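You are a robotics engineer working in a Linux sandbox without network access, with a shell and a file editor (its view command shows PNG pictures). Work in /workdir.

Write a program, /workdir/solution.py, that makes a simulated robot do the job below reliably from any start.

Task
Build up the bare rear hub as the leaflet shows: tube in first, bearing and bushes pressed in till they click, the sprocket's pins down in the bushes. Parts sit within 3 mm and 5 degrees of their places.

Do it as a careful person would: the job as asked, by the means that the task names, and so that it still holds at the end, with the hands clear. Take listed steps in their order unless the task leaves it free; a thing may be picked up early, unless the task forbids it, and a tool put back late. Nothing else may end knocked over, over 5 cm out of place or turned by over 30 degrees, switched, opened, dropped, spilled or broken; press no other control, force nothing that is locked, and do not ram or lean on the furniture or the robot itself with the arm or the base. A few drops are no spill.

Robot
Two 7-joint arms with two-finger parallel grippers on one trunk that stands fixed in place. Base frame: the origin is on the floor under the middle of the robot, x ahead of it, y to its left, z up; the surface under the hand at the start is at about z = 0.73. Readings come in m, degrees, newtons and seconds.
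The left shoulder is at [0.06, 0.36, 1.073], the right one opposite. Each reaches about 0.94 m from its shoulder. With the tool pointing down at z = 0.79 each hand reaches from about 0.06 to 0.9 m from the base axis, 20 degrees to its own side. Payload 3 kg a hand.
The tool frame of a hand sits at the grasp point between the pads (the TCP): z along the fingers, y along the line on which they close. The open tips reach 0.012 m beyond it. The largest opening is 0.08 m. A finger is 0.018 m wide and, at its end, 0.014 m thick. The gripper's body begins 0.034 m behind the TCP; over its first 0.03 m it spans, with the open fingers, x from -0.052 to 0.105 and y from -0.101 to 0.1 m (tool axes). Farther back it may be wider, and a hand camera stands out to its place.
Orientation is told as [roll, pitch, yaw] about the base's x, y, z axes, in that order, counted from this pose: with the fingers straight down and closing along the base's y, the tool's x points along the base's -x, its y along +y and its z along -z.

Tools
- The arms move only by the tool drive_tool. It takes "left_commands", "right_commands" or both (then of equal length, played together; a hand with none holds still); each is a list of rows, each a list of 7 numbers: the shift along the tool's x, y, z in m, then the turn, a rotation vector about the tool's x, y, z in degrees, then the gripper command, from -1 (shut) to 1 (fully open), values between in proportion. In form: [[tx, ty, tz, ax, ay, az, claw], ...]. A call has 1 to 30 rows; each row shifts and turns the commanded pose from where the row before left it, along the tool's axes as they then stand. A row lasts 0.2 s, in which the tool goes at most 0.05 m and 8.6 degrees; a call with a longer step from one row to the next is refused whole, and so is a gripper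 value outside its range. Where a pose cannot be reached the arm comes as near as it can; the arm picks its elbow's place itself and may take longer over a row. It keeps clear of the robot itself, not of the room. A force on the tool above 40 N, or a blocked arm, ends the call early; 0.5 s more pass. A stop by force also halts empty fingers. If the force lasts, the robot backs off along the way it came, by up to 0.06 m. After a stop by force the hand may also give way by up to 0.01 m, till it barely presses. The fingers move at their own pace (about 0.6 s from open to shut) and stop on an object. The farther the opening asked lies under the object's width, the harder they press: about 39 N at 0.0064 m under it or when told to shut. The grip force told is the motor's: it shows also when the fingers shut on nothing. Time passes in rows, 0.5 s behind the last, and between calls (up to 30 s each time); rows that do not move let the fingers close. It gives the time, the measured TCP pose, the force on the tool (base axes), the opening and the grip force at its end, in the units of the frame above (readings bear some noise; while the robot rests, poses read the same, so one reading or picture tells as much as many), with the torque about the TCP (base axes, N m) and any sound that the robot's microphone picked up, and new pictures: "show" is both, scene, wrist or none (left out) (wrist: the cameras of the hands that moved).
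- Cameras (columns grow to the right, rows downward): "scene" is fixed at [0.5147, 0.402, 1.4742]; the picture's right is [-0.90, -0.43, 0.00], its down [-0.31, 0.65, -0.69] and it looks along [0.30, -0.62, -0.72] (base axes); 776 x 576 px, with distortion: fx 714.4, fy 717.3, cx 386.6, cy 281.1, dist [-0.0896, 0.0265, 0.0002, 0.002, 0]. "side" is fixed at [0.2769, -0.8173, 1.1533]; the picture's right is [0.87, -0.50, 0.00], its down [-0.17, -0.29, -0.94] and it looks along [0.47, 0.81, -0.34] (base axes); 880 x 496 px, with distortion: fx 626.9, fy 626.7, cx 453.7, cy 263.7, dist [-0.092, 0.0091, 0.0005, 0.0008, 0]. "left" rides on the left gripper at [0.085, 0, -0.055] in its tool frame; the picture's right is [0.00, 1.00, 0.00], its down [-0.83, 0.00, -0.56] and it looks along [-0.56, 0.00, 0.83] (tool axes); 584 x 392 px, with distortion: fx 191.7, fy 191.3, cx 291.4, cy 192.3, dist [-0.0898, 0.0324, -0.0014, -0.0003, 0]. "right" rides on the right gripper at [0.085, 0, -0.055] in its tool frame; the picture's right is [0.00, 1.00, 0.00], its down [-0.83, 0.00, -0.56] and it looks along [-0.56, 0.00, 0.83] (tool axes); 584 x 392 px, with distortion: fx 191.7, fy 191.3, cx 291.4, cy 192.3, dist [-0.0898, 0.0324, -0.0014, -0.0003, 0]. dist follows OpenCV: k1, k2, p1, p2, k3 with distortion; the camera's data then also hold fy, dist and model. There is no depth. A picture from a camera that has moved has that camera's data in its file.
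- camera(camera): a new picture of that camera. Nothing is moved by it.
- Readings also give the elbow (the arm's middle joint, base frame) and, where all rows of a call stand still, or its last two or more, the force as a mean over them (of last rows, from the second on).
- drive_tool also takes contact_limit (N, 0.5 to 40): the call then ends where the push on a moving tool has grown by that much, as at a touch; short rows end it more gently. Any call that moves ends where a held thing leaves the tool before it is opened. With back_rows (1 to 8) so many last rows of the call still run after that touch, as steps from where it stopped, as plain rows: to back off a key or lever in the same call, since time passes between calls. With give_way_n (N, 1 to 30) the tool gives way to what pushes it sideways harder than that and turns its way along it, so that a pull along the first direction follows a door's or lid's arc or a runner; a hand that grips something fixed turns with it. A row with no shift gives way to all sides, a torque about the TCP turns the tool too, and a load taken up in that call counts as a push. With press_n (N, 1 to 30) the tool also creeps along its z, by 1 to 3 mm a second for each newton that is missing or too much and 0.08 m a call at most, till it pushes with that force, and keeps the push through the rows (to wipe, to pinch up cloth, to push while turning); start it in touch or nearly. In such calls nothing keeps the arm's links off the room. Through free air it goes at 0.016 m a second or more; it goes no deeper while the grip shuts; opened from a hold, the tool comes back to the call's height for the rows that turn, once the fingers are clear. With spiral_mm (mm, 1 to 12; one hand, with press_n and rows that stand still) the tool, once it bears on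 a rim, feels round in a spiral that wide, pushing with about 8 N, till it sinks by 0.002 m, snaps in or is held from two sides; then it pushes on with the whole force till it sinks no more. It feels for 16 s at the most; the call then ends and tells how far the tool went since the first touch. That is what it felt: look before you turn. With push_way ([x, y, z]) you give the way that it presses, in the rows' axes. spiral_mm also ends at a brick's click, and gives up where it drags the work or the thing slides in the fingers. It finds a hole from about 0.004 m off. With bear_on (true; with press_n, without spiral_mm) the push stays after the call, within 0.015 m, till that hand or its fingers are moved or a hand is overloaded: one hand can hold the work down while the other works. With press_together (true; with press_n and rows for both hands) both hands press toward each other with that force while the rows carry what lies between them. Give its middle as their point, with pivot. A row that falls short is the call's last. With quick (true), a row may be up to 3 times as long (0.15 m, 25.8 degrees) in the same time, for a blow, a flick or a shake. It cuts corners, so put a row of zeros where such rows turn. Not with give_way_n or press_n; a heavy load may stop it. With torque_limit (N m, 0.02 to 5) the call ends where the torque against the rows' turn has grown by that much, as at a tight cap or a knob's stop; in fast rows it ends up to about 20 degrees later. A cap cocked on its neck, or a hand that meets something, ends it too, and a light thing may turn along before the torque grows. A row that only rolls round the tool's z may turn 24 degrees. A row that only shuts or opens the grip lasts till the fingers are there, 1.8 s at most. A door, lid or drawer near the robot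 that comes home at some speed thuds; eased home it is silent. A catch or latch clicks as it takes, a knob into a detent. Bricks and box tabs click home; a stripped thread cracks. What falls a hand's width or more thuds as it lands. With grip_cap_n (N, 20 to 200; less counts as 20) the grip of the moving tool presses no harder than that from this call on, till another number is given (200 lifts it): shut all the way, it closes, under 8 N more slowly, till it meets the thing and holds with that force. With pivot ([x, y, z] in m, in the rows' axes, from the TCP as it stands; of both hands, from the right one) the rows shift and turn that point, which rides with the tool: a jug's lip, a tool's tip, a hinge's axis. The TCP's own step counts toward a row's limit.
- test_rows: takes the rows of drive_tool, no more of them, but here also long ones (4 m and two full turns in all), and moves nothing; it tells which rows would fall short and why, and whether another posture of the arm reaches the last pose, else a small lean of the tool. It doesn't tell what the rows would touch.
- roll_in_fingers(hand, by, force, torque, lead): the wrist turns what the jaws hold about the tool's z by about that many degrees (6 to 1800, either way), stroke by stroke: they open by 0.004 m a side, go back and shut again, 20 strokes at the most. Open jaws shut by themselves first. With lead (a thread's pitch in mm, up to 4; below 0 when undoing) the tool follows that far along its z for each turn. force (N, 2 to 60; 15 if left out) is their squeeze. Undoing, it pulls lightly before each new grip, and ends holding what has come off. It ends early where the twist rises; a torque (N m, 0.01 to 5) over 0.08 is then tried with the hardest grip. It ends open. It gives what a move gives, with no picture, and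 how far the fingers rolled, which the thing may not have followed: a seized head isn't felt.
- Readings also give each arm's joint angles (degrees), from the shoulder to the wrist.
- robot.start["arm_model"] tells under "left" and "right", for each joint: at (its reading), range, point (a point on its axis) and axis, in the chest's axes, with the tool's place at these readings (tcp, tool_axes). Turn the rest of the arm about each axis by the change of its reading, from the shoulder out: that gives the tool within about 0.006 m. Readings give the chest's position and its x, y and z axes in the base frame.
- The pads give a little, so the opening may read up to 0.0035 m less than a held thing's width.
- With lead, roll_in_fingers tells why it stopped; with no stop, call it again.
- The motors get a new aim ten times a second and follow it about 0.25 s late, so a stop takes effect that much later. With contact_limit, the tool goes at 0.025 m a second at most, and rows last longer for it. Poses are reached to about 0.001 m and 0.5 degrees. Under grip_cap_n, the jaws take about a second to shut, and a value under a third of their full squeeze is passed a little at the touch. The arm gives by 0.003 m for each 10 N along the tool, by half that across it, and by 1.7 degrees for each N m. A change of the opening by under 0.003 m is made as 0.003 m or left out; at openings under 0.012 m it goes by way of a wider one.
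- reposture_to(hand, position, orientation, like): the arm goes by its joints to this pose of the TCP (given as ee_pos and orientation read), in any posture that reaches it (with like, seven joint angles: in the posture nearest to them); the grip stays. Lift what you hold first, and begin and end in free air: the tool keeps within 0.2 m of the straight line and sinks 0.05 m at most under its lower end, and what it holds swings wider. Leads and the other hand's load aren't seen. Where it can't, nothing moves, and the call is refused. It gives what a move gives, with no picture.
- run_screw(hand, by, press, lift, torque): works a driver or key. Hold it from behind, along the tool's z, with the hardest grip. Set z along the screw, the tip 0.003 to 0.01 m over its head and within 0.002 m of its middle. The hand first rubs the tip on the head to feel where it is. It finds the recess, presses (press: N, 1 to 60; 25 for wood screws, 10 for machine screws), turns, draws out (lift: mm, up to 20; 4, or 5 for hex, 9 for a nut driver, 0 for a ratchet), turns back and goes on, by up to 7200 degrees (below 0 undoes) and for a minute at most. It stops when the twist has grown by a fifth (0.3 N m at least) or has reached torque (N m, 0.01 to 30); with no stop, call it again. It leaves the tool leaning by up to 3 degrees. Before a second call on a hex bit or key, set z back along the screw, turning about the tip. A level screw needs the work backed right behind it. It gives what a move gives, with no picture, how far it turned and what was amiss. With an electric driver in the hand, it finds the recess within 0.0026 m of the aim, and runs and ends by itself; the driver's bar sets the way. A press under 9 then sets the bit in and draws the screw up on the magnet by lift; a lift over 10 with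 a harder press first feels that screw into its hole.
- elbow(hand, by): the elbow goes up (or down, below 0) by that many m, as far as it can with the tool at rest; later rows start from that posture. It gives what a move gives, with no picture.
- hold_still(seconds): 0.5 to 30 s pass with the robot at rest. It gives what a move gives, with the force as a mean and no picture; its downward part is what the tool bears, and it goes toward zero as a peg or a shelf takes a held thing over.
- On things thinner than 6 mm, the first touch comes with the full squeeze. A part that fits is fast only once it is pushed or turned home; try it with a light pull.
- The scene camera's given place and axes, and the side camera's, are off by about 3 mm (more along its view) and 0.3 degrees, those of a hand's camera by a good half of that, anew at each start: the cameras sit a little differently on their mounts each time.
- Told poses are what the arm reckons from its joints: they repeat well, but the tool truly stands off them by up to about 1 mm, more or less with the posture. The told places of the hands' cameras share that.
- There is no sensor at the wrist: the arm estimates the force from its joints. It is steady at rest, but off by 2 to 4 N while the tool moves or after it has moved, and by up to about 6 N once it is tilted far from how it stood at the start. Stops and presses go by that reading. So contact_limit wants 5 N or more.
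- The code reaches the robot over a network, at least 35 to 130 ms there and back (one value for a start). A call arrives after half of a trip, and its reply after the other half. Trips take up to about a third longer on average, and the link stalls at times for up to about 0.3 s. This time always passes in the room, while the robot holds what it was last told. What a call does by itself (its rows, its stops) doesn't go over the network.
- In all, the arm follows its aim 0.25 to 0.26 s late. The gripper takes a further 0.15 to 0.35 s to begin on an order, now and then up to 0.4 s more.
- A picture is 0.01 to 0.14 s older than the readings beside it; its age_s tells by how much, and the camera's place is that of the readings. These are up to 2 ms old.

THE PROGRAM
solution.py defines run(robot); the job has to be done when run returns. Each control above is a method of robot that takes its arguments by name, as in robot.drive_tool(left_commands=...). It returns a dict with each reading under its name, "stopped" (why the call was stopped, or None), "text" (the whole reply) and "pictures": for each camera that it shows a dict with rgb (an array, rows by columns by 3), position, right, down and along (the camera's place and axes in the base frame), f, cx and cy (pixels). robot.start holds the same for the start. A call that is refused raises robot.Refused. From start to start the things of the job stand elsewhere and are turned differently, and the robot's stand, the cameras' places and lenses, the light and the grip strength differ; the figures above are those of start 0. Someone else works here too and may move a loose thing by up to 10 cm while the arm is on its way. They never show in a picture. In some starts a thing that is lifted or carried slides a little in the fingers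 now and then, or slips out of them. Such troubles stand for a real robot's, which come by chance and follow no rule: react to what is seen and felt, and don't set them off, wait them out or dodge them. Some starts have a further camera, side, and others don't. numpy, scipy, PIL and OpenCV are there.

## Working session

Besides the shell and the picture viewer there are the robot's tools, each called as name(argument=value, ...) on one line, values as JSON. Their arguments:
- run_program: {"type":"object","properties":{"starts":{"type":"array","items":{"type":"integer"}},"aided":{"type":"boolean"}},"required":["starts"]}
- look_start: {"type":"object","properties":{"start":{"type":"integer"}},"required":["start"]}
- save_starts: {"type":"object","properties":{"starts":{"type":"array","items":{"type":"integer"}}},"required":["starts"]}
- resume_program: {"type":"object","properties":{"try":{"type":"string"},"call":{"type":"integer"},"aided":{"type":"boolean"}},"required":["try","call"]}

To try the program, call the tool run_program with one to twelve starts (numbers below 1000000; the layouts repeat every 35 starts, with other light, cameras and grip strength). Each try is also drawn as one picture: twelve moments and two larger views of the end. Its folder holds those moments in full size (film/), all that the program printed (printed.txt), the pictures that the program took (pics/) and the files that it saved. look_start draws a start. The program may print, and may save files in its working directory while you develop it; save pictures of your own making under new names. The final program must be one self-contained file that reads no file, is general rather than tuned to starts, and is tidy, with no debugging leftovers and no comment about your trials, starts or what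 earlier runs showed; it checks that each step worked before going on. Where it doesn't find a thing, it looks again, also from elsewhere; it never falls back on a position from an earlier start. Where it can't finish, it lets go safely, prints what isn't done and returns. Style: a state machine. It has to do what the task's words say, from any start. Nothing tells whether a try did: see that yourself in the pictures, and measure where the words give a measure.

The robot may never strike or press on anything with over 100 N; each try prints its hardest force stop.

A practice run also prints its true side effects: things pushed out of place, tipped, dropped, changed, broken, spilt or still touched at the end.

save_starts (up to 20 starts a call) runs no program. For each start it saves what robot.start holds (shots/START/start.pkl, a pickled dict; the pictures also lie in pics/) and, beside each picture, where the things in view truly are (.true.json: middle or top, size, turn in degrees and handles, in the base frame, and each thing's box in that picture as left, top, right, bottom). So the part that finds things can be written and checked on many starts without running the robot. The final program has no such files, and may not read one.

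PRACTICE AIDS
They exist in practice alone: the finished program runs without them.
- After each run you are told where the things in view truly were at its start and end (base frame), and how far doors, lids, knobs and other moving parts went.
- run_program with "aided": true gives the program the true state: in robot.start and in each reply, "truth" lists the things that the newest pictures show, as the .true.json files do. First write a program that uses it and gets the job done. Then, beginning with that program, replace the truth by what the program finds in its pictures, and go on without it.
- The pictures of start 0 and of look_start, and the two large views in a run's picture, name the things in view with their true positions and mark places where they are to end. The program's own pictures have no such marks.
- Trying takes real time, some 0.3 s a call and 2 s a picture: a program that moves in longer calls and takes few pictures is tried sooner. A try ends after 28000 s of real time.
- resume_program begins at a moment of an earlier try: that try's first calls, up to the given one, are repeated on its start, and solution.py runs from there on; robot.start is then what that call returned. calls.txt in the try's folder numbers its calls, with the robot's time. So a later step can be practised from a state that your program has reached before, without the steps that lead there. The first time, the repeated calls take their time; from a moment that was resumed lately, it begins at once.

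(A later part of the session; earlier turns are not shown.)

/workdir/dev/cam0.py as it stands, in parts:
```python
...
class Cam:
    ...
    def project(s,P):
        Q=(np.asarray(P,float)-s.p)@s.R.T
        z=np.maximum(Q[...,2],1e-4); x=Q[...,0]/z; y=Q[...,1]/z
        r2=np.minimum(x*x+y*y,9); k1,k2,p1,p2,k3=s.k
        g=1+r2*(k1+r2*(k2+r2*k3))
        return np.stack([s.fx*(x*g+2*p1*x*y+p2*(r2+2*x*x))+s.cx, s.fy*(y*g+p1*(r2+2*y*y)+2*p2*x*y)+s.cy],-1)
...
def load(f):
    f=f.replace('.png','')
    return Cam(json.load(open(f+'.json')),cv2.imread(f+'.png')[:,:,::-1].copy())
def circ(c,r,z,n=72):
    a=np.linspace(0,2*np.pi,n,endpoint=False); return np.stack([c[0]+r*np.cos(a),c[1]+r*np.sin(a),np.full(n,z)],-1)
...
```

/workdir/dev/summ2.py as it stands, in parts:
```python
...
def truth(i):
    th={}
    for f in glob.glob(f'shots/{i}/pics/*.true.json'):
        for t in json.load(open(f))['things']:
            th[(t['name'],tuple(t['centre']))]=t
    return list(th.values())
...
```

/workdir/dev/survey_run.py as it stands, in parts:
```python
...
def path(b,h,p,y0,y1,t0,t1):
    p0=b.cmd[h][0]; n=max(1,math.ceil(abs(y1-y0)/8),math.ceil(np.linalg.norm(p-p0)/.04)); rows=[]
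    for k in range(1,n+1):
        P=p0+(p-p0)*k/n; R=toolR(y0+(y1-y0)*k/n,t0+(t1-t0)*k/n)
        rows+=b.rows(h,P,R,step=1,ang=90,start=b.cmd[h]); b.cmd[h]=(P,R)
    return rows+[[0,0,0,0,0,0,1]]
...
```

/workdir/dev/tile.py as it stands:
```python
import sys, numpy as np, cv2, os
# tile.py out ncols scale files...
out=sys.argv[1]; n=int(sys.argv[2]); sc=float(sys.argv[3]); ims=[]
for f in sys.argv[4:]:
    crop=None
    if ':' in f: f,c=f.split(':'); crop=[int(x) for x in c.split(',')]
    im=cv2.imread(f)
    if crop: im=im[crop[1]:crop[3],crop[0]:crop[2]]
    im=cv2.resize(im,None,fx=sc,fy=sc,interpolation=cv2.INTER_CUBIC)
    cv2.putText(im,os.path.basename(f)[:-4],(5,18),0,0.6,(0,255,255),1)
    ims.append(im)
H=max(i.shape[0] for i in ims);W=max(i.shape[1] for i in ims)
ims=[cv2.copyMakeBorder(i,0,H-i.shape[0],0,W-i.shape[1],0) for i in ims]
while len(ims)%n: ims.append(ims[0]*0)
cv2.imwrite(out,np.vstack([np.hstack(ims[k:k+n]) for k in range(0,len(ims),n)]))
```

View /workdir/dev/t.png

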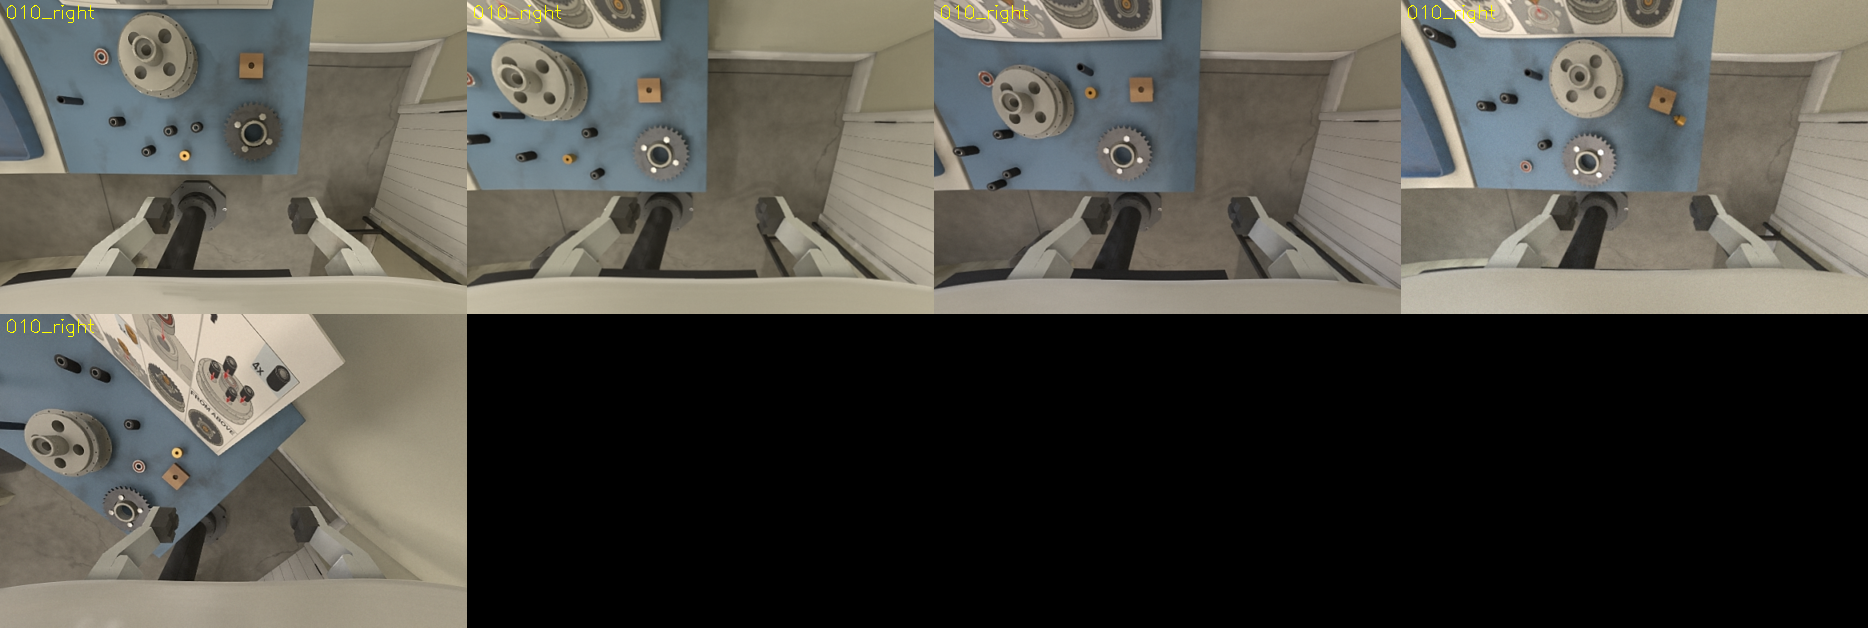

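```bash
cd /workdir; python dev/tile.py dev/t.png 4 0.8 $(for i in 2 3 5 7 20; do ls runs/008_start$i/pics/0{04,06}_*.png runs/008_start$i/pics/012_*.png runs/008_start$i/pics/010_*.png -U; done)
cat > dev/col.py <<'E'
import sys,glob,pickle; sys.path.insert(0,'/workdir/dev')
from cam0 import *; from summ2 import truth
np.set_printoptions(precision=2,suppress=True,linewidth=200)
for i in [0,1,2,3,4,5,6,7,8,9,10,20]:
    T=truth(i); g=lambda n:[np.array(t['centre']) for t in T if n in t['name']]
    for f in ('006_left','012_right'):
        c=load(f'runs/008_start{i}/pics/{f}')
        def col(P):
            uv=c.project(P).reshape(-1,2).round().astype(int); ok=(uv>=0).all(1)&(uv<[584,330]).all(1); uv=uv[ok]
            return np.median(c.rgb[uv[:,1],uv[:,0]],0) if len(uv) else np.full(3,np.nan)
        h=g('bare')[0]; tab=col(circ(h,.11,.73))
        o=dict(hub=col(circ(h,.057,.791)),spr=col(circ(g('sprocket')[0],.055,.758)),bush=col(np.array([circ(b,.003,.738) for b in g('bush')])),seal=col(circ(g('bearing')[-1] if abs(g('bearing')[-1][2]-.735)<.002 else g('bearing')[0],.011,.74)),col=col(circ(g('axle')[0],.008,.754)),blk=col(circ(g('block')[0],.017,.744)) if g('block') else tab*np.nan)
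        print(i,f[4],tab.astype(int),*[k+str(v/tab) for k,v in o.items()])
E
python dev/col.py
```

```text
0 l [ 85 100 107] hub[1.6  1.31 1.06] spr[0.79 0.65 0.55] bush[0.45 0.37 0.33] seal[1.29 0.79 0.59] col[1.72 1.11 0.53] blk[1.53 1.   0.61]
0 r [ 98 115 122] hub[1.63 1.31 1.04] spr[0.9  0.74 0.63] bush[0.7  0.58 0.51] seal[1.41 0.86 0.64] col[1.91 1.25 0.67] blk[1.78 1.16 0.7 ]
1 l [85 96 99] hub[1.66 1.38 1.1 ] spr[0.96 0.81 0.7 ] bush[0.89 0.76 0.65] seal[1.35 0.81 0.62] col[2.04 1.36 0.71] blk[1.81 1.21 0.73]
1 r [ 99 112 117] hub[1.68 1.41 1.18] spr[0.83 0.7  0.62] bush[0.29 0.26 0.22] seal[1.44 1.   0.84] col[2.21 1.5  0.81] blk[1.45 1.   0.61]
2 l [77 90 96] hub[1.69 1.39 1.13] spr[0.93 0.78 0.67] bush[0.79 0.67 0.58] seal[1.56 0.96 0.77] col[1.59 1.04 0.5 ] blk[1.74 1.16 0.7 ]
2 r [ 95 108 120] hub[1.81 1.47 1.2 ] spr[0.89 0.74 0.63] bush[0.72 0.58 0.5 ] seal[1.74 1.27 1.05] col[1.64 1.1  0.49] blk[1.63 1.08 0.67]
3 l [ 98 112 120] hub[1.59 1.29 1.04] spr[0.89 0.74 0.63] bush[0.84 0.69 0.59] seal[1.39 0.89 0.69] col[1.42 1.   0.48] blk[1.76 1.16 0.72]
3 r [ 77  94 102] hub[1.72 1.39 1.13] spr[0.72 0.59 0.49] bush[0.41 0.38 0.35] seal[1.32 0.97 0.92] col[1.46 0.91 0.37] blk[1.42 0.93 0.56]
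4 l [ 92 110 115] hub[1.48 1.19 1.02] spr[0.76 0.62 0.57] bush[0.53 0.43 0.38] seal[1.27 0.86 0.74] col[1.36 1.   0.64] blk[1.48 0.97 0.61]
4 r [ 94 113 123] hub[1.64 1.31 1.05] spr[0.92 0.76 0.66] bush[0.62 0.54 0.47] seal[1.59 0.97 0.77] col[2.28 1.48 0.8 ] blk[1.7  1.1  0.67]
5 l [ 91 103 112] hub[1.67 1.38 1.1 ] spr[0.92 0.78 0.66] bush[0.71 0.6  0.5 ] seal[1.46 0.93 0.71] col[1.56 1.01 0.43] blk[1.77 1.17 0.71]
5 r [ 83  96 101] hub[1.77 1.43 1.15] spr[0.81 0.65 0.55] bush[0.34 0.28 0.24] seal[2.02 1.55 1.37] col[1.34 0.91 0.43] blk[1.54 1.02 0.61]
6 l [101 121 136] hub[1.61 1.34 1.09] spr[0.93 0.79 0.7 ] bush[0.83 0.72 0.64] seal[1.24 0.76 0.6 ] col[1.57 1.06 0.54] blk[1.65 1.1  0.69]
6 r [ 88 101 111] hub[1.76 1.45 1.19] spr[0.88 0.73 0.63] bush[0.26 0.22 0.19] seal[1.25 0.71 0.54] col[1.69 1.11 0.51] blk[1.49 1.   0.63]
7 l [81 93 98] hub[1.65 1.35 1.09] spr[0.99 0.82 0.72] bush[0.58 0.48 0.4 ] seal[1.32 0.84 0.64] col[1.36 0.85 0.35] blk[1.86 1.24 0.76]
7 r [ 94 106 112] hub[1.72 1.41 1.15] spr[0.81 0.67 0.56] bush[0.3  0.26 0.23] seal[1.25 0.7  0.52] col[1.46 0.95 0.42] blk[1.48 0.99 0.58]
8 l [ 96 105 100] hub[1.44 1.19 1.  ] spr[0.75 0.64 0.56] bush[0.67 0.56 0.49] seal[1.22 0.74 0.57] col[1.52 1.01 0.49] blk[1.43 0.96 0.59]
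8 r [ 93 106 109] hub[1.61 1.31 1.05] spr[0.89 0.74 0.64] bush[0.57 0.46 0.38] seal[1.53 1.12 0.92] col[1.38 0.92 0.45] blk[1.73 1.12 0.68]
9 l [109 125 125] hub[1.49 1.21 1.03] spr[0.86 0.71 0.66] bush[0.57 0.46 0.42] seal[1.3  0.84 0.71] col[1.26 0.89 0.49] blk[1.42 0.93 0.6 ]
9 r [ 94 110 120] hub[1.6  1.3  1.04] spr[0.97 0.8  0.7 ] bush[0.8  0.64 0.54] seal[1.98 1.44 1.22] col[1.65 1.09 0.61] blk[1.8  1.17 0.71]
10 l [ 94 113 124] hub[1.56 1.29 1.06] spr[0.83 0.7  0.62] bush[0.67 0.59 0.54] seal[1.2  0.7  0.52] col[1.6  1.06 0.55] blk[1.63 1.07 0.66]
10 r [ 89  98 105] hub[1.57 1.35 1.09] spr[0.69 0.59 0.49] bush[0.51 0.45 0.37] seal[1.36 0.84 0.63] col[2.72 2.11 1.25] blk[1.35 0.93 0.56]
20 l [110 126 138] hub[1.71 1.41 1.15] spr[0.75 0.63 0.55] bush[0.58 0.48 0.41] seal[1.04 0.74 0.59] col[1.41 0.92 0.45] blk[1.35 0.91 0.55]
20 r [ 98 112 121] hub[1.74 1.44 1.2 ] spr[1.02 0.88 0.79] bush[0.32 0.26 0.23] seal[1.64 1.29 1.12] col[1.53 1.03 0.53] blk[1.6  1.08 0.69]
```

View /workdir/dev/t.png

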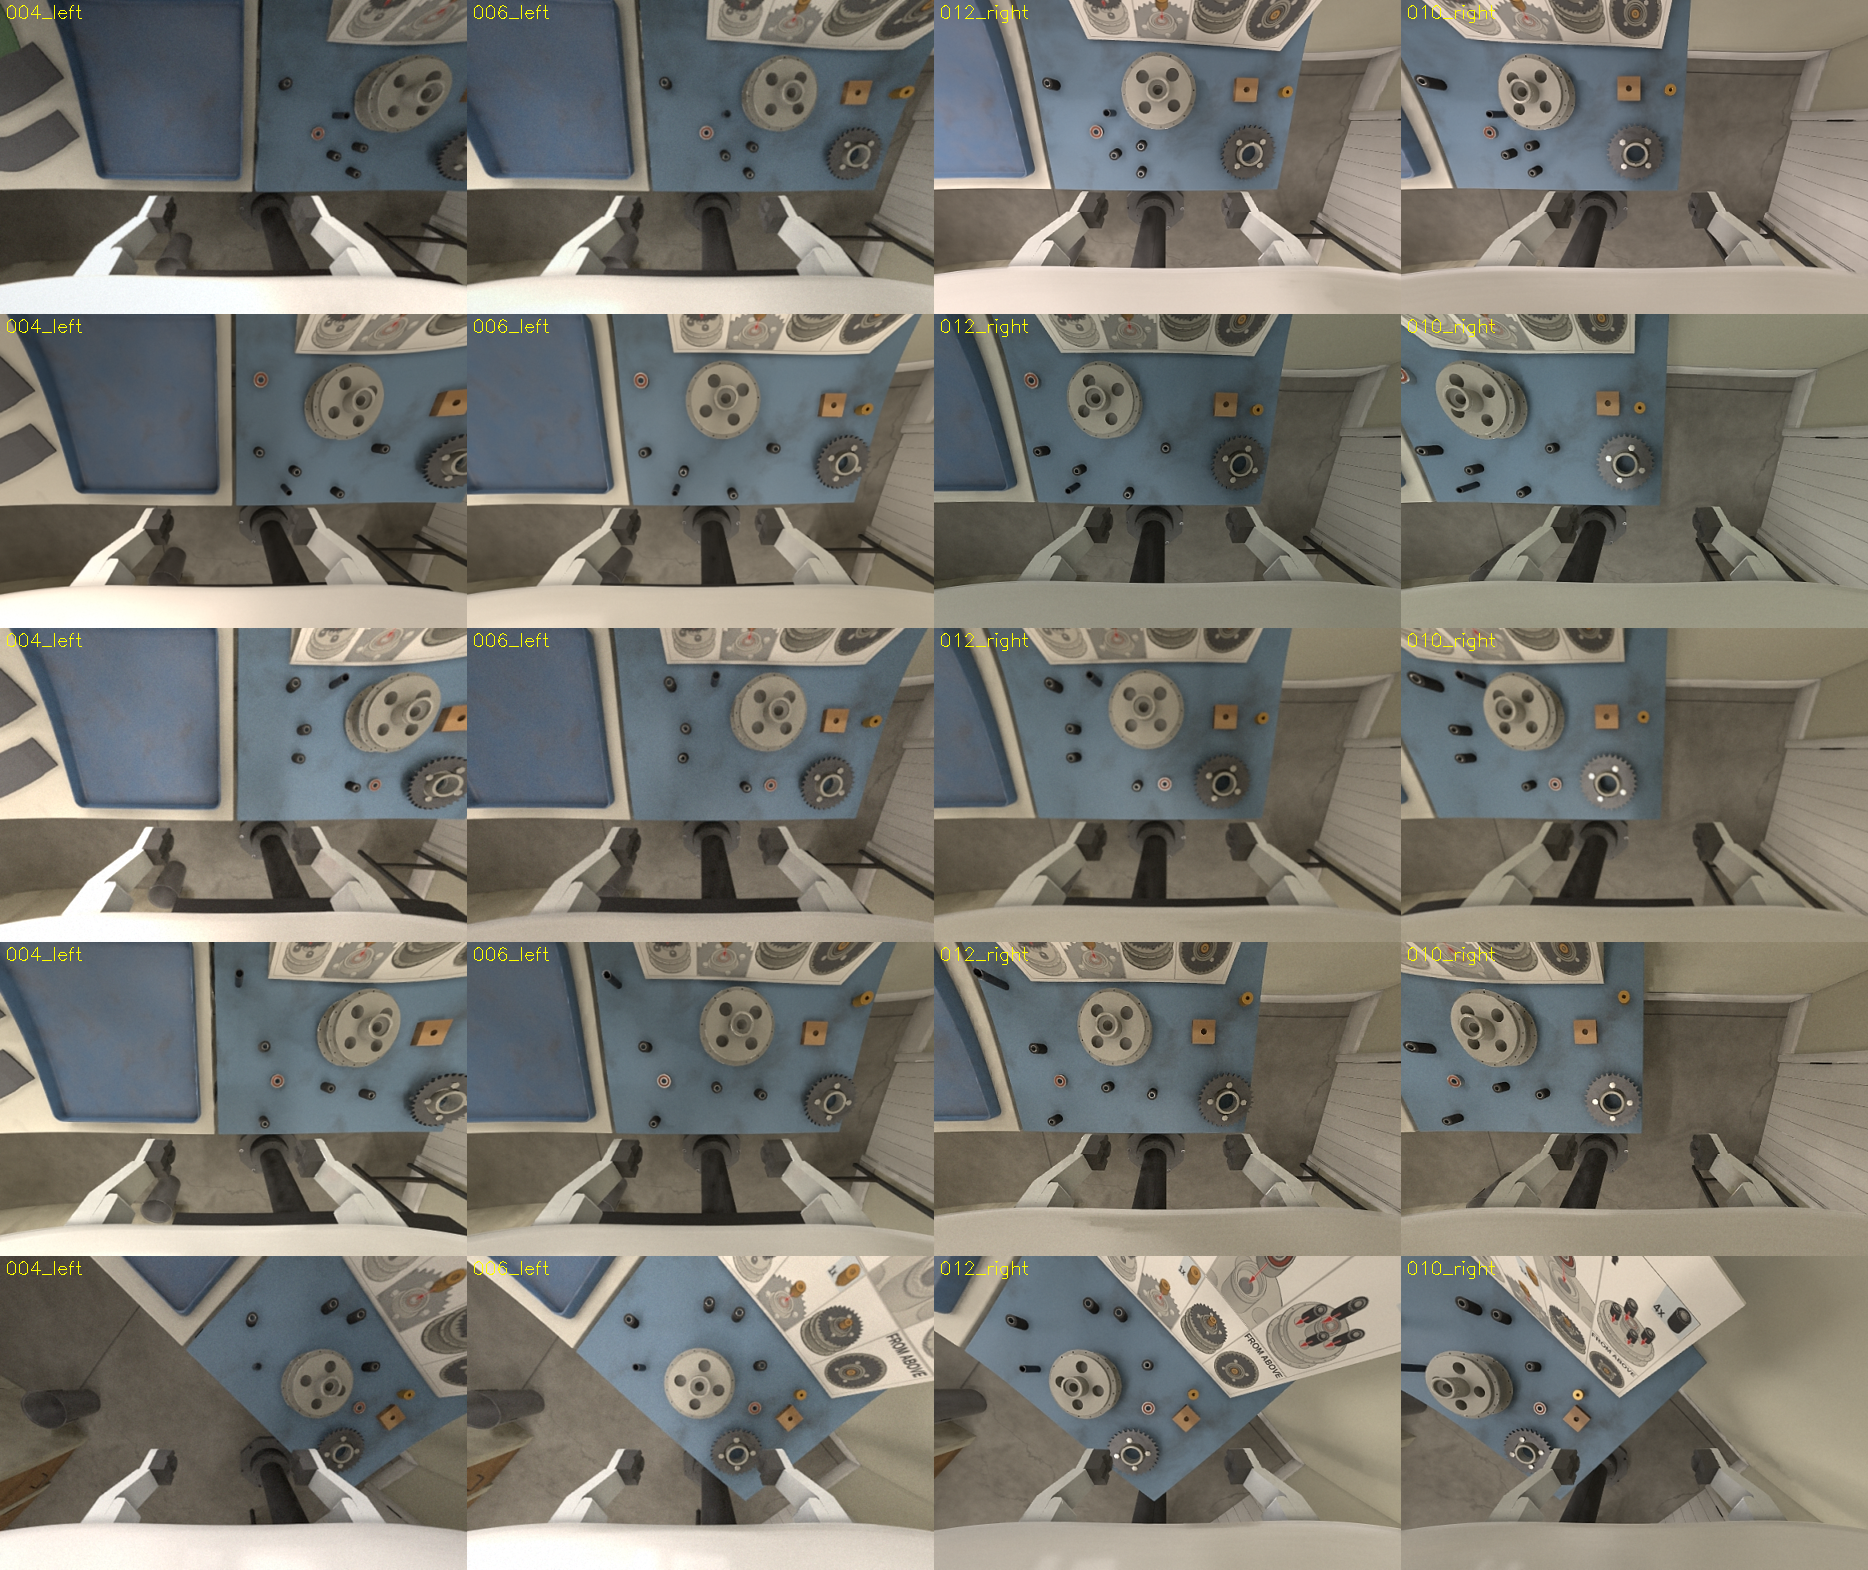

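```bash
cd /workdir; cat > dev/col2.py <<'E'
import sys,glob; sys.path.insert(0,'/workdir/dev')
from cam0 import *
out=[];ims=[]
fs=sorted(glob.glob('runs/008*/pics/0[01][02468]_[lr]*.png'))+sorted(glob.glob('runs/005*/pics/0*_right.png'))[::3]
for f in fs:
    if '000_' in f: continue
    rgb=cv2.GaussianBlur(cv2.imread(f)[:,:,::-1].astype(np.float32),(0,0),1)+8
    w=np.log(rgb[...,0]/rgb[...,2]); n=np.percentile(w,88); blue=w<n-.24
    t=np.median(rgb[blue],0); out.append([n,np.log(t[0]/t[2])-n,blue.mean(),t[1]])
    ims.append(cv2.resize((np.clip((n-.14-w)/.12,0,1)*255).astype(np.uint8),None,fx=.32,fy=.32,interpolation=cv2.INTER_AREA))
out=np.array(out); print(np.percentile(out,[0,10,50,90,100],axis=0).round(2))
ims=ims[:60]; cv2.imwrite('dev/t.png',np.vstack([np.hstack(ims[k:k+8]) for k in range(0,56,8)]))
E
python dev/col2.py; D=runs/005_start22/pics; E=runs/006_start22/pics;python dev/tile.py dev/t2.png 5 3 $D/011_right.png:230,200,350,320 $D/031_right.png:230,200,350,320 $D/062_right.png:230,200,350,320 $E/219_right.png:230,200,350,320 $E/183_right.png:200,180,320,300 $D/013_right.png:230,200,350,320 $D/054_right.png:230,150,350,270 $D/077_right.png:230,150,350,270  $E/212_right.png:230,180,350,300 runs/008_start9/pics/010_right.png:300,90,420,210
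```

```text
[[ 9.0000e-02 -4.5000e-01  1.8000e-01  8.5440e+01]
 [ 1.6000e-01 -4.4000e-01  2.2000e-01  9.4520e+01]
 [ 2.1000e-01 -4.2000e-01  3.7000e-01  1.0758e+02]
 [ 2.6000e-01 -4.0000e-01  4.3000e-01  1.2674e+02]
 [ 3.2000e-01 -3.5000e-01  6.3000e-01  1.3065e+02]]
```

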